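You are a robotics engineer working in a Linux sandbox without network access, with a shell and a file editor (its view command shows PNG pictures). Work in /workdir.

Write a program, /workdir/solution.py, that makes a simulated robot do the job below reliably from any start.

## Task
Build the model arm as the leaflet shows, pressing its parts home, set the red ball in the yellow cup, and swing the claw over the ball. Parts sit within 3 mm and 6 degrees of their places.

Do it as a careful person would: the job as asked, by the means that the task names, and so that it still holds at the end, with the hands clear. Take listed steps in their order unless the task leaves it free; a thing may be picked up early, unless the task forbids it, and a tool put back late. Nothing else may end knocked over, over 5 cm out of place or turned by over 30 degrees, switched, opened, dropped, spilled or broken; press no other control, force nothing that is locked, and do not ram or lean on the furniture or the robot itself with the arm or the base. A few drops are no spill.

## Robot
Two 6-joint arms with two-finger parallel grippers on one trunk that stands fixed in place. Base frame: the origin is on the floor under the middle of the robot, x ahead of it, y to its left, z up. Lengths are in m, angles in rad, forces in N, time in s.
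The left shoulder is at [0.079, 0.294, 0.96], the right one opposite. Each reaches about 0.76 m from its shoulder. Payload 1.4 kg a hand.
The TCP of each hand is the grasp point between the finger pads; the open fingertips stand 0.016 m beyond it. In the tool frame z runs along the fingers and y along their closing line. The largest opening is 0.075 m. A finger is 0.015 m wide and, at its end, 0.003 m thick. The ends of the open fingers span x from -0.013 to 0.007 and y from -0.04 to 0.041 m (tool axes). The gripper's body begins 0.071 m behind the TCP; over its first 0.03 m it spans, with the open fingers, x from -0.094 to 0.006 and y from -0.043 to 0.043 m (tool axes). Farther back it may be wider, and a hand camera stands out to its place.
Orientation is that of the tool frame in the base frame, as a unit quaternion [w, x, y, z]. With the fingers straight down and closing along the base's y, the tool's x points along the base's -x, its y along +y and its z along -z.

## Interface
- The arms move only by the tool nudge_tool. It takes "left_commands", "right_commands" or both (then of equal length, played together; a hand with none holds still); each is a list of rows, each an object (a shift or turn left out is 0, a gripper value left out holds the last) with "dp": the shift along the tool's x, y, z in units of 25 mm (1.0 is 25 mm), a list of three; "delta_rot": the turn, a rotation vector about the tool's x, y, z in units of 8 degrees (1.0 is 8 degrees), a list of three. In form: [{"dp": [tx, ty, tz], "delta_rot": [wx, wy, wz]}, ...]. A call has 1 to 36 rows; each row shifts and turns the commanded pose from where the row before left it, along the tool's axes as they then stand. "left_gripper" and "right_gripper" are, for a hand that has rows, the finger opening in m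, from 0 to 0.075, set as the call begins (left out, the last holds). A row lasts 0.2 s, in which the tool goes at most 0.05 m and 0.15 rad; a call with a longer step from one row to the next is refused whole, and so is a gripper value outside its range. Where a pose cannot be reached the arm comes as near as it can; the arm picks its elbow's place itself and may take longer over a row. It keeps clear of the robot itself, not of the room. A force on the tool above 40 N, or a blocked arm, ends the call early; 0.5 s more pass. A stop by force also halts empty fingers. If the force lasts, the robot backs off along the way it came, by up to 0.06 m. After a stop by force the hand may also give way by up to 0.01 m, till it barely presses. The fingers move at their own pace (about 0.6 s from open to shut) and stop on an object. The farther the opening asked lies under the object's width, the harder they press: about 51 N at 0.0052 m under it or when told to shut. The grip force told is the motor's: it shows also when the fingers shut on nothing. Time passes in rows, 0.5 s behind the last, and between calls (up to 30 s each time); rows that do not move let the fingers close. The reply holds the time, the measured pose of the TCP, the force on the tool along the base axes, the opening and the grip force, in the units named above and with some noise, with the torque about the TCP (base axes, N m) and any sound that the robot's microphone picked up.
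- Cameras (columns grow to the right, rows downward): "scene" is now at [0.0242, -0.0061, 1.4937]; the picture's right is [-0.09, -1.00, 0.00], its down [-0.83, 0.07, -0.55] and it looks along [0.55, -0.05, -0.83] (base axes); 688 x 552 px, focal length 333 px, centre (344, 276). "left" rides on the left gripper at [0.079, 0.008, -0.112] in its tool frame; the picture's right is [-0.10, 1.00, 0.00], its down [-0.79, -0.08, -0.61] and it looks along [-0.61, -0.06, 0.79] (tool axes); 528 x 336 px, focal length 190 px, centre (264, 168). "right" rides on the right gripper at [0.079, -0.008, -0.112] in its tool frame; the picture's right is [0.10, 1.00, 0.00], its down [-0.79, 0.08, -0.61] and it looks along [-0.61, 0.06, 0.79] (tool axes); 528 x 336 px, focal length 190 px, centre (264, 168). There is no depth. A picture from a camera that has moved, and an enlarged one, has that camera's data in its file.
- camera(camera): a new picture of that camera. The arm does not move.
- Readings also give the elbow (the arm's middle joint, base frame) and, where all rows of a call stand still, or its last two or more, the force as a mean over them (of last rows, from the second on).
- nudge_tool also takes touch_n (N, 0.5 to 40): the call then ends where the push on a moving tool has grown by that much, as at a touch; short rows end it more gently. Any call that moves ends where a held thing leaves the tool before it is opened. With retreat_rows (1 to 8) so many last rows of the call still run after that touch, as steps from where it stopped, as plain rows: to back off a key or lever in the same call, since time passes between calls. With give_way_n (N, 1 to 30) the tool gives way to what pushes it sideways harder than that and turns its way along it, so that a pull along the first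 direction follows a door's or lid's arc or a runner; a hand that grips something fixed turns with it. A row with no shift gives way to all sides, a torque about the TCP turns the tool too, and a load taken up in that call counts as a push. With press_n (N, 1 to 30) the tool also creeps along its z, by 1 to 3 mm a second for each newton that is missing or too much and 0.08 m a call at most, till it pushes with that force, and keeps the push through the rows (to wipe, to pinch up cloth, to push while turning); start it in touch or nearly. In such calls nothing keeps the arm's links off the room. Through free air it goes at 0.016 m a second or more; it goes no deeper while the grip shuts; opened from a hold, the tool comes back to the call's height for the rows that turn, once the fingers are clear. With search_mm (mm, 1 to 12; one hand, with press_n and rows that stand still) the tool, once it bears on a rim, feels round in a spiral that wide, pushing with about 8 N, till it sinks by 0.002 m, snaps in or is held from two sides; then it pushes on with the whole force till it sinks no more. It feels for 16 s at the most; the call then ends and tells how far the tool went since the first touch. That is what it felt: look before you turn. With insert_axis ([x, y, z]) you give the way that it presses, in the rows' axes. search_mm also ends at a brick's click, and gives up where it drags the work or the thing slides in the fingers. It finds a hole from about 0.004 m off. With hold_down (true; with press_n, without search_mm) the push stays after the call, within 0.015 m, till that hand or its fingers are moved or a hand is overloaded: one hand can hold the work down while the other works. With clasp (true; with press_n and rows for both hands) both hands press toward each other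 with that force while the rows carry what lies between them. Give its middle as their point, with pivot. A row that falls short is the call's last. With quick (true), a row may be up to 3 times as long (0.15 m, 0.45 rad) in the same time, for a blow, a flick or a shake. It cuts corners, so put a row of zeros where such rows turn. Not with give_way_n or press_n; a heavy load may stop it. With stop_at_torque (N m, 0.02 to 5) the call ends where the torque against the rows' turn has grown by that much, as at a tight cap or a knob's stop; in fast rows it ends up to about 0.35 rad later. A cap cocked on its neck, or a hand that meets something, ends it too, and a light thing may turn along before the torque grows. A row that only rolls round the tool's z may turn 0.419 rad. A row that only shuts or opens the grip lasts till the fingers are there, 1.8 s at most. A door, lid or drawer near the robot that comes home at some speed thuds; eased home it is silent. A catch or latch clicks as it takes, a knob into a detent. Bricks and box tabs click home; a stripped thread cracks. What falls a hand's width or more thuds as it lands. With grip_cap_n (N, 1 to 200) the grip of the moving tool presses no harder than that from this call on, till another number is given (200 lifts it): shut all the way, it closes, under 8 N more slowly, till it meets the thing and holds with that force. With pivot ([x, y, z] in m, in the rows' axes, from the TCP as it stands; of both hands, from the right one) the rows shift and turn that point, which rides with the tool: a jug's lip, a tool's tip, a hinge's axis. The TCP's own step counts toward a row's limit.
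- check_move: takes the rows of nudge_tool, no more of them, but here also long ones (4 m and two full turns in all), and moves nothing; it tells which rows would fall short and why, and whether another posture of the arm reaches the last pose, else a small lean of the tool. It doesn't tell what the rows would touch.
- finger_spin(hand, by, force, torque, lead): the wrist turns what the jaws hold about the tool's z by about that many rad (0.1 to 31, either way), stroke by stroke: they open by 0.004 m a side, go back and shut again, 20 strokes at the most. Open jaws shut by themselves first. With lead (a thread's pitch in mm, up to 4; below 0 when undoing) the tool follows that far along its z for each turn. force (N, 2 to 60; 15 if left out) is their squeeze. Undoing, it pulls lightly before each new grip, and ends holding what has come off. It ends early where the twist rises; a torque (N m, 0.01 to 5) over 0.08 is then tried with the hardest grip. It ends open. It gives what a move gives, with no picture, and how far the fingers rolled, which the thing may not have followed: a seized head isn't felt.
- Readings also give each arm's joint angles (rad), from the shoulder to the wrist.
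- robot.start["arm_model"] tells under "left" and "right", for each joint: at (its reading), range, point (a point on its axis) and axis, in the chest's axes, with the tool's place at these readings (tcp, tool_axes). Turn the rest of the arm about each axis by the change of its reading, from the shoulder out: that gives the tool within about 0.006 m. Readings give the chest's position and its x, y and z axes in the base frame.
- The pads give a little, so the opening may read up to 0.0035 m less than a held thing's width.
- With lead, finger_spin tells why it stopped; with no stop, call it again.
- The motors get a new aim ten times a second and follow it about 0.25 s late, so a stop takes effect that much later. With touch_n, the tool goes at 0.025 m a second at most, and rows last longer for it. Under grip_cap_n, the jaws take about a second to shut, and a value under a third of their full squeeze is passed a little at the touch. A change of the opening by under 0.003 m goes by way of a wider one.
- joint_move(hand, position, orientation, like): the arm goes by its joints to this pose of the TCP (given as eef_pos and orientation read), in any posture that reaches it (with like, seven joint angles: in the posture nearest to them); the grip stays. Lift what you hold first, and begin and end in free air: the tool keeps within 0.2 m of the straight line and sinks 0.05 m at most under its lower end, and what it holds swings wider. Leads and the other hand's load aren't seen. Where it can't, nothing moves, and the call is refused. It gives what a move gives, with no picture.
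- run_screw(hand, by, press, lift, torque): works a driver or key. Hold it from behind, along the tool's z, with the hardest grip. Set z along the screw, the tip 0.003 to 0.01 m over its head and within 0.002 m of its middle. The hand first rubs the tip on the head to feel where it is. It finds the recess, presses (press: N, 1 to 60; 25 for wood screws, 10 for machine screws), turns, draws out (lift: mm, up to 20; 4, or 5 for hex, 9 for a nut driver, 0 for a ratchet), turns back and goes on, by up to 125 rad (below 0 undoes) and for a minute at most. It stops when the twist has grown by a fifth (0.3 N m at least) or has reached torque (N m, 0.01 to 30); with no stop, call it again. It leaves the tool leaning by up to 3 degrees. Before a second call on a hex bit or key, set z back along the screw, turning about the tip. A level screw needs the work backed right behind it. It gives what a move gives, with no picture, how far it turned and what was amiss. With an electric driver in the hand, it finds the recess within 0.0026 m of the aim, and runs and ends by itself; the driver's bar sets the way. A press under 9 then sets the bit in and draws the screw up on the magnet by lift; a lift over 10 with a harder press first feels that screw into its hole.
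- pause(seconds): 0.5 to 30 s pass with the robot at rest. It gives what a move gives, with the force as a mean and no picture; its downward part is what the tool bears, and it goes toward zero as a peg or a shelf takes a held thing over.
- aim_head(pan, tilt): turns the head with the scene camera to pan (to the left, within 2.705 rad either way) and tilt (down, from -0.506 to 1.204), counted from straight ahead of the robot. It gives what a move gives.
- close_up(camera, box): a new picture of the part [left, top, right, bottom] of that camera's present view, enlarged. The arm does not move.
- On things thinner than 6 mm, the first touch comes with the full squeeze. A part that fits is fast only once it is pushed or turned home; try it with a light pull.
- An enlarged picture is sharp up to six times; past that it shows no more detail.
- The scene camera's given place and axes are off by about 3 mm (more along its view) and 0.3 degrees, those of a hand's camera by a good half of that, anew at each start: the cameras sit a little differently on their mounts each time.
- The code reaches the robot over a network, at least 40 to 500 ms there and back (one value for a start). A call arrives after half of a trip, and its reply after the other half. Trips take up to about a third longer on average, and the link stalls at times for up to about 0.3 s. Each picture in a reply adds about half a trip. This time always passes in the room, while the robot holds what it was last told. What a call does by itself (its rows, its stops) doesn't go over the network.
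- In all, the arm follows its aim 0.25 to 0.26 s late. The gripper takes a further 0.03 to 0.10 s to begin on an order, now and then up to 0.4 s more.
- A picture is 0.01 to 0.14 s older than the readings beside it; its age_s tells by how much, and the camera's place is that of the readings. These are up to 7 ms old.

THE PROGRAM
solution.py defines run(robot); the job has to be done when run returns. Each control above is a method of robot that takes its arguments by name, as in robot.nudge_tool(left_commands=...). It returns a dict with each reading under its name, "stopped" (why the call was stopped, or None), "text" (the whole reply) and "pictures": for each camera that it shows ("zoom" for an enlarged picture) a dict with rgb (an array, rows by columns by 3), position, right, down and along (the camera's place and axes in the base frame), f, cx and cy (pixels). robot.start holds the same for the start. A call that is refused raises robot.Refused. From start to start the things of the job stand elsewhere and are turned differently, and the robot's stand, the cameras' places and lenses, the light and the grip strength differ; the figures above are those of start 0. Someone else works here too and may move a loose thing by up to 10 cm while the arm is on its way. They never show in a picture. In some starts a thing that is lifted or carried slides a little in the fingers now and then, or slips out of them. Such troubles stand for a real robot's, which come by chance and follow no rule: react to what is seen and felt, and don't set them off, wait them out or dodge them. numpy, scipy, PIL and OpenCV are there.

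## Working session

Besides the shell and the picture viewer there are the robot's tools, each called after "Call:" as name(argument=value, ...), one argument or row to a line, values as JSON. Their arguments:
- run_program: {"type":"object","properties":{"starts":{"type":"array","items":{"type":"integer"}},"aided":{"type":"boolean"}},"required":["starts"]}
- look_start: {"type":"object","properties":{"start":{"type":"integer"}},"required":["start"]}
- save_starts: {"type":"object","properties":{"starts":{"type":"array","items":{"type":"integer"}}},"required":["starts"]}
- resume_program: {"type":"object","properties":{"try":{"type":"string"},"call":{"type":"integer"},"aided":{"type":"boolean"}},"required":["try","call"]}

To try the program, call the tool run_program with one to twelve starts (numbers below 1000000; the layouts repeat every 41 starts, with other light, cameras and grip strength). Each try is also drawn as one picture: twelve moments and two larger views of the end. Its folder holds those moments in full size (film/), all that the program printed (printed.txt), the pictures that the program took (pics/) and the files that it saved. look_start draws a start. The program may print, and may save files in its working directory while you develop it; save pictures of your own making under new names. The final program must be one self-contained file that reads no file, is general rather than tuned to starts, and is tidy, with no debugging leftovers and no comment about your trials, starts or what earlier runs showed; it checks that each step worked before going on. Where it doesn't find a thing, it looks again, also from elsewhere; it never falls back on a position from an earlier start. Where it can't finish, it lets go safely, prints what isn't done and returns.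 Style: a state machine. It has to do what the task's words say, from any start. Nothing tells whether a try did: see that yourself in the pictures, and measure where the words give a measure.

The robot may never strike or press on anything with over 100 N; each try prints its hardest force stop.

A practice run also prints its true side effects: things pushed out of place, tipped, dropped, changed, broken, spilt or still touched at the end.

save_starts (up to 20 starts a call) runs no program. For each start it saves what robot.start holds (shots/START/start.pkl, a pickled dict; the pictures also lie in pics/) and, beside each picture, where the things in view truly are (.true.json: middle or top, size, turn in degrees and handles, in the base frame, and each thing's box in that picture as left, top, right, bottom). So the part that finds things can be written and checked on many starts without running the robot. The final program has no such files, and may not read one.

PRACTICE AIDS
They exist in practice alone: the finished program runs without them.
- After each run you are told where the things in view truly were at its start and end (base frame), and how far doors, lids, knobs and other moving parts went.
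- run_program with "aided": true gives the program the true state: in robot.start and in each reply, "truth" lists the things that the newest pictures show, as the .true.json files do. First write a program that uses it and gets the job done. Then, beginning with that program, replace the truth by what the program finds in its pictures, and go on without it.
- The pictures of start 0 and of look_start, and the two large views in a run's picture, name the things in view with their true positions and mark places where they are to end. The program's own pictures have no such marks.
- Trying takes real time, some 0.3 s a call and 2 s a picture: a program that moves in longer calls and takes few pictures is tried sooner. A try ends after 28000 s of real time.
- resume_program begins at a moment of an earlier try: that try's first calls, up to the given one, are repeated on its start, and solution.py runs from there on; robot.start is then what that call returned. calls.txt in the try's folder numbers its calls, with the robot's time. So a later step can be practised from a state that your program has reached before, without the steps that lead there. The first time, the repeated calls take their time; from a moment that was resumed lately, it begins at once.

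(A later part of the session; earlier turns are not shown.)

```bash
cd /workdir && cat src/a_geometry.py src/b_shapes.py src/c_parts.py
```

```text
import copy
import enum
import itertools

import cv2
import numpy as np
from scipy.spatial import ConvexHull
from scipy.spatial.transform import Rotation

cv2.setNumThreads(1)

MM = 0.001
DEG = np.pi / 180
EX, EY, EZ = np.eye(3)


# ---------------------------------------------------------------------------------------------
# Poses
# ---------------------------------------------------------------------------------------------

def rot(vector):
    """Rotation matrix of a rotation vector."""
    return cv2.Rodrigues(np.asarray(vector, float))[0]


def rotvec(matrix):
    """Rotation vector of a rotation matrix."""
    skew = np.array([matrix[2, 1] - matrix[1, 2], matrix[0, 2] - matrix[2, 0],
                     matrix[1, 0] - matrix[0, 1]]) / 2
    sine, cosine = np.linalg.norm(skew), (np.trace(matrix) - 1) / 2
    if cosine < -0.99:
        return cv2.Rodrigues(np.ascontiguousarray(matrix))[0].ravel()
    return skew * np.arctan2(sine, cosine) / max(sine, 1e-12)


def pose(place=(0, 0, 0), turn=None):
    T = np.eye(4)
    T[:3, 3] = place
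    if turn is not None:
        T[:3, :3] = turn
    return T


def flat_pose(x, y, z, yaw=0.0):
    return pose((x, y, z), rot(EZ * yaw))


def inverse(T):
    return pose(-T[:3, :3].T @ T[:3, 3], T[:3, :3].T)


def apply(T, points):
    return np.asarray(points) @ T[:3, :3].T + T[:3, 3]


def shifted(T, by):
    return pose(by) @ T


def twist(step, centre):
    """The motion that shifts by step[:3] and turns by step[3:] about centre."""
    turn = rot(step[3:])
    return pose(centre - turn @ centre + step[:3], turn)


def gap(A, B):
    """Shift and turn, in base axes, that lead from pose A to pose B."""
    return np.r_[B[:3, 3] - A[:3, 3], rotvec(B[:3, :3] @ A[:3, :3].T)]


def between(A, B, share):
    step = gap(A, B) * share
    return pose(A[:3, 3] + step[:3], rot(step[3:]) @ A[:3, :3])


def unit(vectors):
    return vectors / np.maximum(np.linalg.norm(vectors, axis=-1, keepdims=True), 1e-12)


def norm(vector):
    return float(np.linalg.norm(vector))


def yaw_of(T):
    return np.arctan2(T[1, 0], T[0, 0])


# ---------------------------------------------------------------------------------------------
# Shapes: convex solids with sampled edges, and flat marks on their faces
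# ---------------------------------------------------------------------------------------------

COLOURS = {
    "white": (215, 210, 200), "grey": (90, 88, 85), "slate": (75, 79, 83), "black": (28, 27, 27),
    "silver": (140, 140, 140), "steel": (150, 158, 170), "orange": (215, 95, 30),
    "blue": (35, 55, 125), "green": (35, 115, 50), "yellow": (205, 150, 25), "red": (200, 30, 30),
    "beige": (190, 172, 135), "screen": (145, 165, 125), "dot": (45, 45, 45), "amber": (140, 95, 12),
}
DESK_COLOUR = (178, 162, 135)
SIDE_VIEW = np.array([EX, EZ, -EY]).T


def ring(x, y, radius, corners=24):
    """Polygon that stands for a circle."""
    angles = np.arange(corners) * 2 * np.pi / corners
    radius = radius * 2 / (1 + np.cos(np.pi / corners))
    return np.c_[x + radius * np.cos(angles), y + radius * np.sin(angles)]


def rectangle(x0, x1, y0, y1):
    return np.array([(x0, y0), (x1, y0), (x1, y1), (x0, y1)], float)


def skin_of(solid):
    """Points along the edges of a solid, each with the radius that it stands for."""
    corners = solid["corners"]
    touches = corners @ solid["normals"].T > solid["offsets"] - solid["fillet"] - 1e-6
    if len(corners) > 16:
        points = corners[::3] if solid["radius"] > 12 * MM else corners[::6]
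    else:
        points, step = [corners], np.clip(solid["radius"] / 5, 4 * MM, 12 * MM)
        for i, j in zip(*np.nonzero(np.triu(touches.astype(int) @ touches.T >= 2, 1))):
            points.append(np.linspace(corners[i], corners[j], int(norm(corners[i] - corners[j]) / step) + 2)[1:-1])
        points = np.concatenate(points)
    return np.c_[points, np.full(len(points), solid["fillet"])]


class Shape:
    """A rigid thing. It is described in mm and kept in m."""

    def __init__(self, spacing=2.0):
        self.spacing = spacing
        self.solids = []
        self.rows = []
        self.ball = 0.0

    def edge(self, start, end, normals, fillet, kind, colour):
        count = int(norm(end - start) / self.spacing + 1.137)
        for share in (np.arange(count) + 0.5) / count:
            self.rows.append(np.r_[(start + share * (end - start)) * MM, unit(end - start), normals[0],
                                   normals[1], fillet * MM, kind, len(self.solids), COLOURS[colour]])

    def solid(self, corners, normals, fillet, colour):
        corners = np.asarray(corners) * MM
        middle = (corners.min(0) + corners.max(0)) / 2
        self.solids.append({
            "normals": normals, "offsets": (corners @ normals.T).max(0) + fillet * MM,
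            "middle": middle, "radius": np.linalg.norm(corners - middle, axis=1).max() + fillet * MM,
            "corners": corners, "fillet": fillet * MM, "colour": COLOURS[colour]})

    def hull(self, corners, colour):
        """A solid that hides and blocks, but whose edges are not looked for."""
        normals = np.unique(ConvexHull(corners).equations[:, :3].round(5), axis=0)
        self.solid(corners, normals, 0.0, colour)

    def prism(self, polygon, low, high, colour, fillet=0.0, axes=np.eye(3), seams=()):
        """A counter-clockwise convex polygon drawn out along the third of the axes.

        The sides named in seams join another solid, and have no edges of their own.
        """
        polygon = np.asarray(polygon, float)
        sides = unit(np.roll(polygon, -1, 0) - polygon)[:, ::-1] * (1, -1)
        before = np.roll(sides, 1, 0)
        polygon = polygon - fillet * (sides + before) / (1 + (sides * before).sum(1))[:, None]
        foot, top = (np.c_[polygon, np.full(len(polygon), z)] @ axes.T
                     for z in (low + fillet, high - fillet))
        sides, up = sides @ axes[:, :2].T, axes[:, 2]
        for i in range(len(polygon)):
            j = (i + 1) % len(polygon)
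            if i not in seams:
                self.edge(foot[i], foot[j], (sides[i], -up), fillet, SHARP, colour)
                self.edge(top[i], top[j], (sides[i], up), fillet, SHARP, colour)
            if i not in seams and (i - 1) % len(polygon) not in seams:
                kind = SMOOTH if sides[i] @ sides[i - 1] > 0.85 else SHARP
                self.edge(foot[i], top[i], (sides[i - 1], sides[i]), fillet, kind, colour)
        normals = np.r_[sides, [up, -up]]
        if fillet >= 1:
            normals = np.r_[normals, unit(np.r_[sides + up, sides - up, sides + np.roll(sides, 1, 0)])]
        self.solid(np.r_[foot, top], normals, fillet, colour)

    def box(self, x0, x1, y0, y1, z0, z1, colour, fillet=0.0):
        self.prism(rectangle(x0, x1, y0, y1), z0, z1, colour, fillet)

    def peg(self, x, y, z, height=10.0, radius=2.5):
        self.prism(ring(x, y, radius, 12), z - 1.5, z + height, "black", 1.5)

    def mark(self, polygon, level, colour, axes=np.eye(3), side=1):
        """A flat mark on a face that looks along (or, with side -1, against) the third axis."""
        corners = np.c_[polygon, np.full(len(polygon), side * level)] @ axes.T
        corners = corners[::side]
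        for start, end in zip(corners, np.roll(corners, -1, 0)):
            self.edge(start, end, (side * axes[:, 2],) * 2, 0.0, MARK, colour)

    def side_marks(self, places, level, radius=2.5, colour="black"):
        for (x, z), side in itertools.product(places, (1, -1)):
            self.mark(ring(x, z, radius, 10), level, colour, SIDE_VIEW, side)

    def done(self):
        self.edges = np.array(self.rows).reshape(-1, 18)
        corners = np.concatenate([solid["corners"] for solid in self.solids])
        self.middle = (corners.min(0) + corners.max(0)) / 2
        self.radius = max(norm(s["middle"] - self.middle) + s["radius"] for s in self.solids)
        self.skin = np.concatenate([skin_of(solid) for solid in self.solids])
        return self

    def resting(self, up):
        """The pose with the given direction up, on the plane z = 0 and with the middle over the origin."""
        up = unit(np.array(up, float))
        turn = rot(unit(np.cross(up + 1e-9 * EX, EZ)) * np.arccos(up[2]))
        return pose(-turn @ self.middle * (1, 1, 0) - EZ * (self.skin[:, :3] @ up - self.skin[:, 3]).min(), turn)

    def cast(self, origin, rays):
        """Distance to the first hit of each unit ray from origin, and the solid that it hits."""
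        depth, which = np.full(len(rays), np.inf), np.full(len(rays), -1)
        for index, solid in enumerate(self.solids):
            towards = solid["middle"] - origin
            near = np.flatnonzero(towards @ towards - (rays @ towards) ** 2 < solid["radius"] ** 2)
            if not len(near):
                continue
            slope = rays[near] @ solid["normals"].T
            reach = (solid["offsets"] - solid["normals"] @ origin) / np.where(slope == 0, 1e-12, slope)
            enter = np.where(slope < 0, reach, 0).max(1)
            hit = (enter < np.where(slope >= 0, reach, np.inf).min(1)) & (enter < depth[near])
            depth[near[hit]], which[near[hit]] = enter[hit], index
        return depth, which

    def distance(self, points):
        """Lower bound of the distance from each point to the shape, below zero inside."""
        return np.min([(points @ s["normals"].T - s["offsets"]).max(1) for s in self.solids], axis=0)

    def contour(self, eye):
        """The edge samples that can show from eye: rows of the table, points and outward normals."""
        table = self.edges
        if self.ball:
            sight = unit(eye - self.middle)
            across = unit(np.cross(sight, (0.3, 0.5, 0.1)))
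            circle = ring(0, 0, 1, 60) @ np.array([across, np.cross(sight, across)])
            sine = self.ball / norm(eye - self.middle)
            out = unit(circle) * np.sqrt(1 - sine ** 2) + sight * sine
            table = np.zeros((60, 18))
            table[:, 12:14], table[:, 15:] = (self.ball, SMOOTH), self.solids[0]["colour"]
            return table, self.middle + self.ball * out, out, np.ones(60, bool)
        sight = unit(eye - table[:, :3])
        first, second = (table[:, 6:9] * sight).sum(1), (table[:, 9:12] * sight).sum(1)
        rim = (first > 0) != (second > 0)
        keep = rim | ((np.minimum(first, second) > 0.12) & (table[:, 13] != SMOOTH))
        table, sight, rim = table[keep], sight[keep], rim[keep]
        mean = unit(table[:, 6:9] + table[:, 9:12])
        out = unit(np.cross(table[:, 3:6], sight))
        out *= np.where(rim & ((out * mean).sum(1) < 0), -1, 1)[:, None]
        return table, table[:, :3] + table[:, 12:13] * np.where(rim[:, None], out, mean), out, rim


SHARP, SMOOTH, MARK = 0, 1, 2


class Body:
    """A shape at a pose."""

    def __init__(self, name, shape, T=None):
        self.name, self.shape, self.T = name, shape, T

    @property
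    def middle(self):
        return apply(self.T, self.shape.middle)

    def at(self, T):
        return Body(self.name, self.shape, T)




def skin(body):
    return apply(body.T, body.shape.skin[:, :3])
# ---------------------------------------------------------------------------------------------
# The kit. Each part has its origin under the middle of its holes, and x along the boom.
# ---------------------------------------------------------------------------------------------

PEG_HEIGHT = 10 * MM
FLAT_VIEW = np.array([EY, EZ, EX]).T
JAW_OUTSIDE = [(9, 14.6), (25.6, 8.1), (36.8, -9.6), (36.1, -31.4), (22.7, -50.6)]
JAW_INSIDE = [(9, 2.1), (19.4, -1.9), (26.2, -13.7), (27.4, -29.8), (18.6, -49)]


def motor(hub):
    shape = Shape()
    shape.box(-30, 30, -14, 14, 0, 15.3, "grey", 1.2)
    shape.box(-29, 29, -13.5, 13.5, 14.3, 32, "white", 3.7)
    shape.prism(ring(15, 18, 11.5), -15, 15, hub, 0.3, SIDE_VIEW)
    shape.side_marks([(15, 18)], 15, 3, "dot")
    shape.side_marks([(x, 6.8) for x in (-23, -15, -7)], 14)
    for x in (-11, 11) if hub == "orange" else ():
        shape.peg(x, 0, 32)
    return shape.done()


def controller():
    shape = Shape()
    shape.box(-24, 24, -38, 38, 0, 16.1, "grey", 1.2)
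    shape.box(-24, 24, -38, 38, 16.1, 32, "white", 2.8)
    shape.mark(rectangle(-17.8, 17.8, 3.5, 29.7), 32, "grey")
    shape.mark(rectangle(-4.8, 4.8, -13.8, -4.2), 32, "orange")
    shape.mark(rectangle(-4.8, 4.8, -23.8, -18.9), 32, "grey")
    shape.mark([(8.8, -13.8), (16.9, -9), (8.8, -4.2)], 32, "silver")
    shape.mark([(-8.8, -4.2), (-16.9, -9), (-8.8, -13.8)], 32, "silver")
    return shape.done()


def strut():
    shape = Shape()
    shape.box(-24, 24, -12, 12, 0, 13, "grey", 1)
    shape.box(9, 41, -11, 11, 67.5, 75, "silver", 1)
    shape.prism([(-21.5, 10), (0.3, 10), (36.7, 68), (14.7, 68)], -10, 10, "white", 0, SIDE_VIEW)
    shape.side_marks([(-4.1 + 5.05 * i, 20.2 + 8.1 * i) for i in range(6)], 10)
    shape.peg(17, 0, 75)
    shape.peg(33, 0, 75)
    return shape.done()


def boom():
    shape = Shape()
    shape.box(-66, 122, -10, 10, 0, 15, "white", 0.6)
    shape.box(122, 148, -22, 22, 0, 15, "orange", 0.8)
    shape.side_marks([(x, 7.5) for x in range(-58, 120, 10) if abs(x) > 13], 10)
    shape.peg(-50, 0, 15, 29)
    shape.peg(8, 0, 15)
    shape.peg(32, 0, 15)
    for x, y in itertools.product((129, 141), (-13, 13)):
        shape.peg(x, y, 15, radius=2.25)
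    return shape.done()


def cup():
    shape = Shape()
    shape.prism(ring(0, 0, 20, 36), 0, 20, "yellow", 0.5)
    shape.mark(ring(0, 0, 15, 36), 20, "amber")
    return shape.done()


def weight():
    shape = Shape()
    shape.prism(ring(0, 0, 15, 36), 0, 11, "steel", 0.5)
    shape.mark(ring(0, 0, 4, 16), 11, "grey")
    return shape.done()


def jaw():
    shape = Shape()
    shape.box(-12, 12, -9, 9, 0, 16, "silver", 0.8)
    for x in (-6, 6):
        shape.mark(ring(x, 0, 2.8, 12), 0, "dot", side=-1)
    for i in range(4):
        shape.prism([JAW_OUTSIDE[i], JAW_INSIDE[i], JAW_INSIDE[i + 1], JAW_OUTSIDE[i + 1]], -6, 6,
                    "silver", 0, FLAT_VIEW, (0, 2) if i < 3 else (0,))
    return shape.done()


def sphere(height, radius, colour):
    shape = Shape()
    shape.ball = radius * MM
    shape.solid([(0, 0, height)], unit(np.array([p for p in itertools.product((-1, -0.4, 0, 0.4, 1), repeat=3)
                                                 if np.abs(p).max() == 1])), radius, colour)
    return shape.done()


def base():
    shape = Shape(3)
    shape.box(-150, 150, -80, 80, 0, 14, "slate", 1.5)
    for x, y in itertools.product(range(-140, 141, 10), (-74.5, 74.5)):
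        shape.mark(ring(x, y, 2, 8), 14, "black")
    for x, y in ((-119, 24), (-119, -24), (8, -50), (48, -50)):
        shape.peg(x, y, 14)
    shape.peg(115, 0, 14, 7.6, 4.8)
    shape.prism(ring(-45, 0, 35.2, 36), 14, 20.5, "black")
    return shape.done()


def turntable():
    shape = Shape()
    shape.prism(ring(0, 0, 33, 48), -5.3, 0, "silver", 0.6)
    shape.peg(-16, 0, 0)
    shape.peg(16, 0, 0)
    shape.mark([(21, -6.5), (31.4, 0), (21, 6.5)], 0, "orange")
    return shape.done()


def board():
    """The parts board, with its origin on its floor."""
    shape = Shape(4)
    shape.hull(list(itertools.product((-192, 192), (-97, 97), (-5, 0))), "beige")
    for side in (-1, 1):
        shape.prism(rectangle(-188, 188, side * 98.5 - 2, side * 98.5 + 2), -5, 2.7, "beige", 1.5, seams=(1, 3))
        shape.prism(rectangle(side * 193.2 - 2, side * 193.2 + 2, -93, 93), -5, 2.7, "beige", 1.5, seams=(0, 2))
    shape.box(139.2, 164.8, 13.8, 58.2, 0, 52, "beige", 0.6)
    for x, y in itertools.product((146, 158), (23, 49)):
        shape.peg(x, y, 52, radius=2.25)
    return shape.done()


def leaflet():
    """The leaflet, with its origin at the middle of its foot. Only its lowest pictures are matched."""
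    shape = Shape(6)
    sheet = rot(EX * 61 * DEG)
    shape.prism(rectangle(-210, 210, 2, 130), -4, 0, "white", 0, sheet, seams=(2,))
    shape.hull(np.array(list(itertools.product((-210, 210), (130, 300), (-4, 0)))) @ sheet.T, "white")
    shape.mark(rectangle(105.6, 197, 23, 73), 0, "black", sheet)
    for left in (-201.6, 0):
        shape.mark(rectangle(left, left + 100.8, 9, 98), 0, "white", sheet)
    return shape.done()


def finger():
    """The finger on the tool's +y side, with its pad in the plane y = 0."""
    shape = Shape(3)
    sections = [(16, -4, 4.5, 3), (0, -13, 6, 6), (-22, -29, 7, 12), (-45, -55, 7, 20), (-59, -86, 7, 25),
                (-71, -88, 7, 25)]
    for pair in zip(sections, sections[1:]):
        shape.hull([(x, y, z) for z, back, front, thick in pair for x in (back, front) for y in (0, thick)],
                   "black")
    return shape.done()


def blocks(*boxes):
    shape = Shape()
    for box in boxes:
        shape.hull(list(itertools.product(box[:2], box[2:4], box[4:])), "black")
    return shape.done()


FINGER = finger()
PALM = blocks((-94, 6, -48, 48, -92, -64), (-88, -14, -31, 31, -135, -92), (-80, -8, -36, 36, -205, -135))
LIMB = sphere(0, 45, "black")
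CAMERA = blocks((-14, 80, -12, 12, -130, -116), (66, 100, -22, 22, -138, -104))


def gripper(T, opening):
    """The bodies of a gripper; the last one is its camera."""
    return [Body("finger", FINGER, T @ pose(EY * opening / 2)),
            Body("finger", FINGER, T @ pose(-EY * opening / 2, np.diag([1.0, -1, 1]))),
            Body("palm", PALM, T), Body("camera", CAMERA, T)]


class Grasp:
    """A pose of the tool in a part's frame. One that is already taken needs less margin than a planned one."""

    def __init__(self, T, width, cost, fits, taken=False):
        self.T, self.width, self.cost, self.fits, self.taken = T, width, cost, fits, taken


def grasps(centre, across, width, depth, cost=0.0, down=-EZ, most=50, fits=True):
    """Grasps about one closing line, with the fingertips depth (mm) beyond its centre.

    Those that fit leave the part free to be pressed onto its pegs.
    """
    found = []
    for side, tilt in itertools.product((1, -1), range(-most, most + 1, 10)):
        y = side * unit(np.array(across, float))
        z = rot(y * tilt * DEG) @ down
        x = np.cross(y, z)
        tip = np.array(centre) + z * depth
        tip[2] = max(tip[2], 1.2 + 4.5 * abs(x[2])) if down[2] else tip[2]
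        place = (tip - 16 * z + x) * MM
        found.append(Grasp(pose(place, np.array([x, y, z]).T), width * MM, cost + (tilt / 35) ** 2, fits))
    return found


def motor_grasps():
    return (grasps((-4, 0, 17), EY, 27, 12) + grasps((0, 0, 14), EX, 60, 9, 1.0)
            + grasps((-20, 0, 17), EY, 27, 9, 1.0, fits=False) + grasps((15, 0, 18), EY, 30, 9, 1.0))


def jaw_grasps():
    found = grasps((0, -1, 9.5), EX, 24, 6, most=60)
    for side in (1, -1):
        for i in range(4):
            outside, inside = (np.array(edge[i:i + 2], float) for edge in (JAW_OUTSIDE, JAW_INSIDE))
            along = unit(outside[1] - outside[0] + inside[1] - inside[0])
            across = np.array([0, -along[1], along[0]])
            width = abs((outside.mean(0) - inside.mean(0)) @ across[1:])
            found += grasps((0, *(outside.mean(0) + inside.mean(0)) / 2), across, width, (6, 5.5, 4.5, 3.5)[i],
                            (1.0, 0.0, 0.3, 1.2)[i], side * EX, 50, False)
    return found


class Kind:
    """A sort of part: its shape, its grasps, the turns that leave it the same, and the ways it can rest.

    It may be laid down in the first of these ways, as many as steady says.
    """

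    def __init__(self, shape, holds=(), turns=1, ups=(EZ,), steady=1):
        self.shape, self.holds, self.steady = shape, holds, steady
        self.rests = [shape.resting(up) for up in ups]
        self.turns = [flat_pose(0, 0, 0, 2 * np.pi * i / turns) for i in range(turns)]
        self.outlines, self.pairs = {}, {}


FALLEN_MOTOR = [EZ, EY, -EY, (0.25, 0, 1), (-0.25, 0, 1), (0, 0.25, 1), (0, -0.25, 1), -EZ]
LYING_JAW = [(-1, -0.2, 0.01), (1, -0.2, 0.01), (0, -0.84, -0.55), (0, 0.86, 0.51)]
LEANING_JAW = [(side, y, z) for side in (-1, 1) for y, z in ((0.15, 0), (0, 0.4), (0, -0.4), (0.7, 0.3), (-0.6, -0.2))]
KINDS = {
    "base": Kind(base()), "turntable": Kind(turntable()), "leaflet": Kind(leaflet()), "board": Kind(board()),
    "ball": Kind(sphere(26, 26, "red"), grasps((0, 0, 26), EY, 52, 11)[:11], 18),
    "cup": Kind(cup(), grasps((0, 0, 11), EY, 40, 8)[:11], 18, [EZ, -EZ, EX]),
    "controller": Kind(controller(), grasps((0, 0, 18), EX, 48, 13) + grasps((0, 21, 18), EX, 48, 11, 0.8)
                       + grasps((0, -21, 18), EX, 48, 11, 0.8), 1, [EZ, -EZ, EX, -EX]),
    "boom": Kind(boom(), grasps((0, 0, 8.5), EY, 20, 6) + grasps((45, 0, 8.5), EY, 20, 6, fits=False)
                 + grasps((95, 0, 8.5), EY, 20, 6, 0.7, fits=False) + grasps((-32, 0, 8.5), EY, 20, 6, 1.2, fits=False),
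                 1, [EZ, (0.06, 1, 0), (0.06, -1, 0)]),
    "strut": Kind(strut(), grasps((5, 0, 35), EY, 20, 12) + grasps((0, 0, 7.5), EX, 48, 5, 1.0)
                  + grasps((25, 0, 71), EX, 32, 5, 1.5, fits=False)
                  + grasps((25, 0, 70), EY, 22, 10, 0.5, fits=False), 1, [EZ, EY, -EY]),
    "orange": Kind(motor("orange"), motor_grasps(), 1, FALLEN_MOTOR[:-1]),
    "blue": Kind(motor("blue"), motor_grasps(), 1, FALLEN_MOTOR),
    "green": Kind(motor("green"), motor_grasps(), 1, FALLEN_MOTOR),
    "weight": Kind(weight(), grasps((0, 0, 6), EY, 30, 4.5)[:11], 18, [EZ, EX]),
    "jaw": Kind(jaw(), jaw_grasps(), 1, LYING_JAW + LEANING_JAW, 2),
}
BOOM_PUSHES = grasps((85, 0, 8.5), EY, 20, 6) + grasps((100, 0, 8.5), EY, 20, 6)
STAND_SEATS = [flat_pose(152 * MM, 49 * MM, 52 * MM), flat_pose(152 * MM, 23 * MM, 52 * MM, np.pi)]


class Step:
    """A part's place in the model: the thing that carries it and its pose there (mm, degrees)."""

    def __init__(self, name, kind, parent, x, y, z, yaw=0, travel=10, force=12.0, slack=1.0):
        self.name, self.kind, self.parent, self.force, self.slack = name, kind, parent, force, slack * MM
        self.seat, self.travel = flat_pose(x * MM, y * MM, z * MM, yaw * DEG), travel * MM


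SWING_SLACK = 0.5 * DEG
TURNTABLE_AXIS = flat_pose(-45 * MM, 0, 25.8 * MM)
STEPS = [
    Step("cup", "cup", "base", 115, 0, 14, travel=8),
    Step("blue motor", "blue", "base", 28, -50, 14),
    Step("controller", "controller", "base", -119, 0, 14),
    Step("orange motor", "orange", "turntable", 0, 0, 0),
    Step("strut", "strut", "orange motor", 0, 0, 32),
    Step("boom", "boom", "strut", 25, 0, 75),
    Step("lower counterweight", "weight", "boom", -50, 0, 15, travel=29),
    Step("upper counterweight", "weight", "boom", -50, 0, 26, travel=18),
    Step("green motor", "green", "boom", 20, 0, 15),
    Step("left jaw", "jaw", "boom", 135, 13, 15),
    Step("right jaw", "jaw", "boom", 135, -13, 15, 180),
    Step("ball", "ball", "cup", 0, 0, 15.2, travel=5, force=0.0, slack=4),
]
```

```bash
cd /workdir && cat src/d_vision.py src/e_kinematics.py
```

```text
# ---------------------------------------------------------------------------------------------
# Vision: matching the edges of shapes with the edges in a picture
# ---------------------------------------------------------------------------------------------

class View:
    """A picture with its camera; T is the camera's pose."""

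    def __init__(self, picture):
        self.rgb = np.asarray(picture["rgb"], np.uint8)
        axes = np.array([picture["right"], picture["down"], picture["along"]], float).T
        left, _, right = np.linalg.svd(axes)
        self.T = pose(picture["position"], left @ right)
        self.f = picture["f"]
        self.centre = np.array([picture["cx"], picture["cy"]]) - 0.5
        self.size = np.array(self.rgb.shape[1::-1])

    @property
    def eye(self):
        return self.T[:3, 3]

    def project(self, points):
        local = (points - self.eye) @ self.T[:3, :3]
        return self.centre + self.f * local[..., :2] / np.maximum(local[..., 2:], 1e-3)

    def rays(self, pixels):
        flat = (pixels - self.centre) / self.f
        return unit(np.concatenate([flat, np.ones_like(flat[..., :1])], -1)) @ self.T[:3, :3].T

    def on_plane(self, pixels, height):
        rays = self.rays(np.asarray(pixels, float))
        return self.eye + rays * (height - self.eye[2]) / np.minimum(rays[..., 2:], -1e-3)

    def inside(self, pixels, margin=0):
        return ((pixels >= margin) & (pixels <= self.size - 1 - margin)).all(-1)

    def sample(self, pixels):
        """Colours at a two-dimensional array of pixels."""
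        return cv2.remap(self.rgb, pixels.astype(np.float32), None, cv2.INTER_LINEAR,
                         borderMode=cv2.BORDER_REPLICATE).astype(np.float32)

    def cast(self, bodies, pixels):
        """Distance, colour and index of the body that each pixel should show."""
        rays = self.rays(pixels)
        depth, owner = np.full(len(rays), np.inf), np.full(len(rays), -1)
        colour = np.tile(np.array(DESK_COLOUR, float), (len(rays), 1))
        for index, body in enumerate(bodies):
            towards = body.middle - self.eye
            near = np.flatnonzero(towards @ towards - (rays @ towards) ** 2 < body.shape.radius ** 2)
            if len(near):
                reach, which = body.shape.cast(apply(inverse(body.T), self.eye), rays[near] @ body.T[:3, :3])
                hit = reach < depth[near]
                depth[near[hit]], owner[near[hit]] = reach[hit], index
                colour[near[hit]] = np.array([s["colour"] for s in body.shape.solids])[which[hit]]
        return depth, colour, owner


class Outline:
    """The visible edge samples of some bodies, with the change of colour expected across each."""

    def __init__(self, view, bodies, others=(), most=900, clip=True):
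        parts = []
        for index, body in enumerate(bodies):
            table, points, out, rim = body.shape.contour(apply(inverse(body.T), view.eye))
            parts.append(np.c_[apply(body.T, points), out @ body.T[:3, :3].T, rim, table[:, 12:],
                               np.full(len(rim), index), np.arange(len(rim))])
        rows = np.concatenate(parts)
        ahead = (rows[:, :3] - view.eye) @ view.T[:3, 2] > 0.03
        rows = rows[ahead & (view.inside(view.project(rows[:, :3]), 3) | (not clip))]
        if len(rows) > 2 * most:
            rows = rows[np.random.default_rng(0).permutation(len(rows))[:2 * most]]
        points, out, rim, mark = rows[:, :3], rows[:, 3:6], rows[:, 6] > 0, rows[:, 8] == MARK
        pixels = view.project(points)
        normals = unit(view.project(points + 1e-4 * out) - pixels)
        reach = np.linalg.norm(points - view.eye, axis=1)
        aside = np.clip(0.9 * MM * view.f / reach, 1.5, 4)[:, None] * normals
        depth, colour, owner = view.cast(list(bodies) + list(others), np.r_[pixels - aside, pixels + aside])
        depth, colour, owner = depth.reshape(2, -1), colour.reshape(2, -1, 3), owner.reshape(2, -1)
        slack = np.choose(rows[:, 8].astype(int), [3.5 * MM + 2 * rows[:, 7], 9 * MM + rows[:, 7], 6 * MM])
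        seen = (depth > reach - slack).all(0) & (owner[0] == rows[:, 13])
        seen &= mark | (colour[0] == rows[:, 10:13]).all(1)
        seen &= ~mark | ((owner[1] == rows[:, 13]) & (colour[0] == colour[1]).all(1)
                         & (np.abs(depth.mean(0) - reach) < 0.7 * MM))
        change = np.log(colour[1] + 20) - np.log(rows[:, 10:13] + 20)
        size = np.linalg.norm(change, axis=1)
        flush = (size == 0) & (np.abs(depth[1] - reach) < slack)
        seen &= ~(flush & (rim | (rows[:, 7] > 2 * MM)))
        self.points, self.out, self.pixels, self.normals = points[seen], out[seen], pixels[seen], normals[seen]
        self.body, self.row = rows[seen, 13].astype(int), rows[seen, 14].astype(int)
        self.signed = size[seen] > 0.62
        self.change = unit(change[seen])
        self.weight = np.where(mark, 1.0, np.where(flush, 0.3, np.where(size > 0.62, 0.7, 0.4)))[seen]

    def __len__(self):
        return len(self.points)

    def candidates(self, view, reach):
        """Offsets and strengths of the best three edges on a short line across each sample."""
        steps = np.arange(-reach - 2, reach + 3)
        line = self.pixels[:, None] + steps[None, :, None] * self.normals[:, None]
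        along = self.normals[:, None, ::-1] * (1, -1)
        profile = (view.sample(line - along) + view.sample(line) + view.sample(line + along)) / 3
        slope = profile[:, 2:] - profile[:, :-2]
        slope[:, 1:-1] = 0.25 * slope[:, :-2] + 0.5 * slope[:, 1:-1] + 0.25 * slope[:, 2:]
        score = np.where(self.signed[:, None], np.einsum("ijk,ik->ij", slope, self.change),
                         np.linalg.norm(slope, axis=2))
        before, here, after = score[:, :-2], score[:, 1:-1], score[:, 2:]
        contrast = here / (profile[:, 2:-2].mean(2) + 30)
        strength = np.where((here >= before) & (here > after), np.clip((contrast - 0.04) / 0.16, 0, 1), 0)
        offset = steps[2:-2] + np.clip((after - before) / (4 * here - 2 * before - 2 * after + 1e-6), -1, 1)
        best = np.argsort(-strength * np.abs(contrast), axis=1)[:, :3]
        return np.take_along_axis(offset, best, 1), np.take_along_axis(strength, best, 1)

    def jacobian(self, view, centre):
        """Pixels that each sample moves along its normal for a twist about centre."""
        local = (self.points - view.eye) @ view.T[:3, :3]
        pull = np.c_[self.normals, -(self.normals * local[:, :2]).sum(1) / local[:, 2]]
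        pull = (pull * view.f / local[:, 2:]) @ view.T[:3, :3].T
        return np.c_[pull, np.cross(self.points - centre, pull)]


def spread(shift, turn, axes=np.eye(3)):
    """Information matrix of a pose known to shift (mm) and turn (degrees) along the given axes."""
    sigma = np.r_[np.broadcast_to(shift, 3) * MM, np.broadcast_to(turn, 3) * DEG]
    both = np.kron(np.eye(2), axes)
    return both @ np.diag(sigma ** -2.0) @ both.T


class Fit:
    """The motion that lays bodies onto their pictures, and how well they then match."""

    EDGE_NOISE = 2.0

    def __init__(self, views, bodies, others, centre, prior, reaches=(8, 4, 3), start=np.zeros(6)):
        self.step, self.centre = np.array(start, float), centre
        self.match, self.count, self.information = 0.0, 0, prior
        self.matches = np.zeros(len(bodies))
        for reach in reaches:
            moved = [body.at(self.motion @ body.T) for body in bodies]
            lines = []
            for view in views:
                outline = Outline(view, moved, others)
                if len(outline):
                    lines.append((outline.jacobian(view, centre + self.step[:3]), outline.weight,
                                  outline.body, *outline.candidates(view, reach)))
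            if not lines:
                self.match = 0.0
                return
            self.solve(prior, reach, *map(np.concatenate, zip(*lines)))

    def solve(self, prior, reach, jacobian, weight, body, offsets, strengths):
        change = np.zeros(6)
        for width in np.geomspace(max(reach / 2, 0.8), max(reach / 5, 0.8), 6):
            errors = offsets - (jacobian @ change)[:, None]
            belief = strengths * np.exp(-0.5 * (errors / width) ** 2)
            belief *= (weight / (belief.sum(1) + 0.2) / self.EDGE_NOISE ** 2)[:, None]
            self.information = prior + (jacobian.T * belief.sum(1)) @ jacobian
            change = change + np.linalg.solve(
                self.information, jacobian.T @ (belief * errors).sum(1) - prior @ (self.step + change))
        self.step = np.r_[self.step[:3] + change[:3], rotvec(rot(change[3:]) @ rot(self.step[3:]))]
        found = weight * (strengths * (np.abs(offsets - (jacobian @ change)[:, None]) < 1.3)).max(1)
        self.match, self.count = found.sum() / weight.sum(), len(weight)
        self.counts = np.bincount(body, weight, len(self.matches))
        self.matches = np.bincount(body, found, len(self.matches)) / (self.counts + 1e-9)

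    @property
    def motion(self):
        return twist(self.step, self.centre)


class EdgeMaps:
    """A reduced picture as maps of edge strength, one for each direction and sign."""

    BORDER = 70

    def __init__(self, view, shrink):
        self.shrink = shrink
        small = cv2.GaussianBlur(view.rgb, (0, 0), 0.5 * shrink)[::shrink, ::shrink].astype(np.float32)
        level = cv2.blur(small.mean(2), (3, 3))[..., None] + 30
        across, down = (cv2.Sobel(small, cv2.CV_32F, *order) / (4 * level) for order in ((1, 0), (0, 1)))
        aa, ad, dd = (np.einsum("ijk,ijk->ij", *pair) for pair in ((across, across), (across, down), (down, down)))
        strength = np.clip((np.sqrt(aa + dd) - 0.04) / 0.2, 0, 1)
        across, down = across.sum(2), down.sum(2)
        self.edges = np.zeros((24, *aa.shape), np.uint8)
        for index in range(8):
            cos, sin = float(np.cos(index * np.pi / 8)), float(np.sin(index * np.pi / 8))
            share = ((cos * cos * aa + 2 * cos * sin * ad + sin * sin * dd) / (aa + dd + 1e-9)) ** 2
            response, brighter = 40 * strength * share * share, across * cos + down * sin > 0
            self.edges[index::8] = response * brighter, response * ~brighter, response
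        self.pooled = {}

    def windows(self, pool, radius):
        """The maps in cells of pool steps, less what clutter gives by chance, as square windows."""
        if pool not in self.pooled:
            maps = np.array([cv2.blur(cv2.dilate(edges, np.ones((pool + 1,) * 2)), (pool + 1,) * 2,
                                      anchor=(pool // 2,) * 2)[::pool, ::pool] for edges in self.edges], np.int8)
            clutter = cv2.blur(maps[16:].mean(0), (5, 5))
            maps[:16] -= (0.6 * clutter).astype(np.int8)
            maps[16:] -= clutter.astype(np.int8)
            self.pooled[pool] = np.pad(maps, ((0, 0), (self.BORDER,) * 2, (self.BORDER,) * 2))
        return np.lib.stride_tricks.sliding_window_view(self.pooled[pool], (2 * radius + 1,) * 2, (1, 2))

    def scores(self, windows, pool, pixels, normals, polarity):
        """Mean edge strength under the samples, for each shift within a window."""
        angle = np.rint(np.arctan2(normals[:, 1], normals[:, 0]) * 8 / np.pi).astype(int)
        channel = np.where(polarity == 0, 16 + angle % 8, (angle + 8 * (polarity < 0)) % 16)
        cells = np.rint(pixels / (self.shrink * pool)).astype(int) + self.BORDER - windows.shape[-1] // 2
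        ok = ((cells >= 0) & (cells < windows.shape[2:0:-1])).all(1)
        return windows[channel[ok], cells[ok, 1], cells[ok, 0]].sum(0, dtype=np.int16) / np.float32(40 * len(pixels))


def polarity_of(outline):
    brighter = outline.change.sum(1)
    return np.where(outline.signed & (np.abs(brighter) > 1), np.sign(brighter), 0)


def search_turn(view, bodies, others, angle):
    """The turn about the eye, of up to angle, under which the bodies best meet the picture."""
    outline = Outline(view, bodies, others, most=400)
    if len(outline) < 10:
        return np.zeros(3)
    shrink = max(2, int(angle * view.f / 16))
    radius = int(angle * view.f / shrink) + 1
    maps = EdgeMaps(view, shrink)
    windows = maps.windows(1, radius)
    sight = unit(unit(outline.points - view.eye).mean(0))
    cells = np.arange(-radius, radius + 1) / radius
    bias = 1 - 0.1 * (cells[:, None] ** 2 + cells ** 2)
    best = (-1.0, None, None)
    for roll in np.linspace(-angle, angle, 2 * int(angle / (2 * DEG)) + 1):
        pixels = view.project(apply(twist(np.r_[0, 0, 0, sight * roll], view.eye), outline.points))
        scores = maps.scores(windows, 1, pixels, outline.normals, polarity_of(outline)) * bias
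        row, column = np.unravel_index(scores.argmax(), scores.shape)
        if scores.max() > best[0]:
            best = (scores.max(), roll, np.array([column - radius, row - radius]) * shrink)
    moved = view.rays(view.project(view.eye + sight) + best[2])
    return np.cross(sight, moved) + sight * best[1]




def log_colour(rgb):
    return np.log(np.asarray(rgb) + 20.0)


def colours(view, body, others, count=24):
    """Expected and seen colours over the part of a body that shows, and the share of it that does."""
    corners = view.project(skin(body))
    margin = body.shape.skin[:, 3].max() * view.f / norm(body.middle - view.eye) + 1
    pixels = np.stack(np.meshgrid(*np.linspace(corners.min(0) - margin, corners.max(0) + margin, count).T), -1)
    pixels = pixels.reshape(-1, 2)
    depth, expected, owner = view.cast([body], pixels)
    shows = (owner == 0) & view.inside(pixels)
    whole = max(shows.sum(), 1)
    if shows.any():
        shows[shows] = view.cast(others, pixels[shows])[0] > depth[shows] - 1 * MM
    seen = view.sample(pixels[:, None])[:, 0]
    return log_colour(expected[shows]), log_colour(seen[shows]), shows.sum() / whole


def likeness(view, body, others, gain):
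    """How well the colours in a picture are those of a body, from 0 to 1."""
    expected, seen, share = colours(view, body, others)
    if share < 0.35:
        return 0.0
    error = seen - expected - gain
    light = error.mean(1)
    agree = np.exp(-0.5 * (light / 0.4) ** 2 - 0.5 * ((error - light[:, None]) ** 2).sum(1) / 0.25 ** 2)
    _, group, counts = np.unique(expected.sum(1), return_inverse=True, return_counts=True)
    return np.average(agree, weights=counts[group] ** -0.5) * min(share / 0.75, 1)


def hub_evidence(view, body, others):
    """How strongly the hub of a motor shows in its own colour, where the body has it."""
    expected, seen, _ = colours(view, body, others, 90)
    expected, seen = (c - c.mean(1, keepdims=True) for c in (expected, seen))
    hub = np.linalg.norm(expected, axis=1) > 0.2
    if hub.sum() < 3 or hub.all():
        return 0.0
    tint = seen[hub] - np.median(seen[~hub], axis=0)
    along = (tint * unit(expected[hub])).sum(1)
    return np.clip(2.2 * along - 1.6 * np.linalg.norm(tint, axis=1), 0, 0.3).sum() / np.sqrt(hub.sum())
# ---------------------------------------------------------------------------------------------
# Kinematics of one arm: turn, shoulder, elbow, wrist pitch, wrist yaw, roll
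# ---------------------------------------------------------------------------------------------

class Chain:
    """The six moving joints of an arm, taken from the robot's own description and moved by shift."""

    def __init__(self, start, hand):
        model = start["arm_model"][hand]
        chest = EZ * start["chest position"][2]
        axes, points, limits, T = [], [], [], np.eye(4)
        for axis, point, angle, limit in zip(model["axis"], model["point"], model["at"], model["range"]):
            if any(axis):
                axis, point = unit(np.array(axis)), chest + point
                axes.append(np.round(T[:3, :3] @ axis))
                points.append(apply(T, point))
                limits.append(limit)
                T = T @ twist(np.r_[0, 0, 0, -angle * axis], point)
        self.axes, self.points, self.limits = np.array(axes), np.array(points), np.array(limits)
        self.home = pose(apply(T, chest + model["tcp"]), np.round(T[:3, :3] @ np.array(model["tool_axes"]).T))
        self.wrist = apply(inverse(self.home), (self.points[5, 0], *self.points[4, 1:]))
        self.lengths = np.diff(self.points[1:5, 2])
        self.forearm = self.points[3] - self.points[2]
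        self.shift = np.zeros(3)

    def frames(self, q):
        """The motion of each link away from where it is with all joints at zero."""
        frames = [pose(self.shift)]
        for axis, point, angle in zip(self.axes, self.points, q):
            turn = rot(axis * angle)
            frames.append(frames[-1] @ pose(point - turn @ point, turn))
        return frames

    def forward(self, q):
        return self.frames(q)[-1] @ self.home

    def spine(self, q):
        """Points along the forearm and the wrist."""
        frames = self.frames(q)
        elbow, pitch, yaw = (apply(frames[i], self.points[i]) for i in (2, 3, 4))
        return np.r_[np.linspace(elbow, pitch, 5), [yaw]]

    def jacobian(self, q, point=None):
        frames = self.frames(q)
        point = apply(frames[-1], self.home[:3, 3]) if point is None else point
        axes = np.array([T[:3, :3] @ axis for T, axis in zip(frames, self.axes)])
        pivots = np.array([apply(T, pivot) for T, pivot in zip(frames, self.points)])
        return np.r_[np.cross(axes, point - pivots).T, axes.T]

    def solve(self, T):
        """Elbow-up joint angles for one or many poses, and the room (rad) left to the nearest limit."""
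        along = T[..., :3, 2]
        wrist = T[..., :3, :3] @ self.wrist + T[..., :3, 3] - self.points[0] - self.shift
        heading = np.arctan2(wrist[..., 1], wrist[..., 0])
        cos, sin = np.cos(heading), np.sin(heading)
        outward, sideways = along[..., 0] * cos + along[..., 1] * sin, along[..., 1] * cos - along[..., 0] * sin
        pitch = np.arctan2(-outward, -along[..., 2]) + np.pi
        shoulder = self.points[1] - self.points[0]
        ahead = np.hypot(wrist[..., 0], wrist[..., 1]) - shoulder[0] - self.lengths[2] * np.sin(pitch)
        up = wrist[..., 2] - shoulder[2] - self.lengths[2] * np.cos(pitch)
        upper, lower = self.lengths[0], norm(self.forearm)
        stretch = (ahead ** 2 + up ** 2 - upper ** 2 - lower ** 2) / (2 * upper * lower)
        bend = np.arccos(np.clip(stretch, -1, 1))
        lift = np.arctan2(ahead, up) - np.arctan2(lower * np.sin(bend), upper + lower * np.cos(bend))
        elbow = bend - np.arctan2(self.forearm[0], self.forearm[2])
        hinge = np.stack([cos * np.cos(pitch), sin * np.cos(pitch), -np.sin(pitch)], -1)
        side = self.home[1, 2]
        roll = np.arctan2(-(hinge * T[..., :3, 1]).sum(-1), (hinge * T[..., :3, 0]).sum(-1))
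        q = np.stack([heading * self.axes[0, 2], lift, elbow, pitch - lift - elbow,
                      np.arccos(np.clip(side * sideways, -1, 1)), roll * side * self.axes[5, 1]], -1)
        room = np.minimum(q - self.limits[:, 0], self.limits[:, 1] - q).min(-1)
        room = np.minimum(room, np.minimum(bend - 0.3, np.sin(q[..., 4]) - 0.3))
        return q, np.where(stretch > 1, -stretch, room)
```

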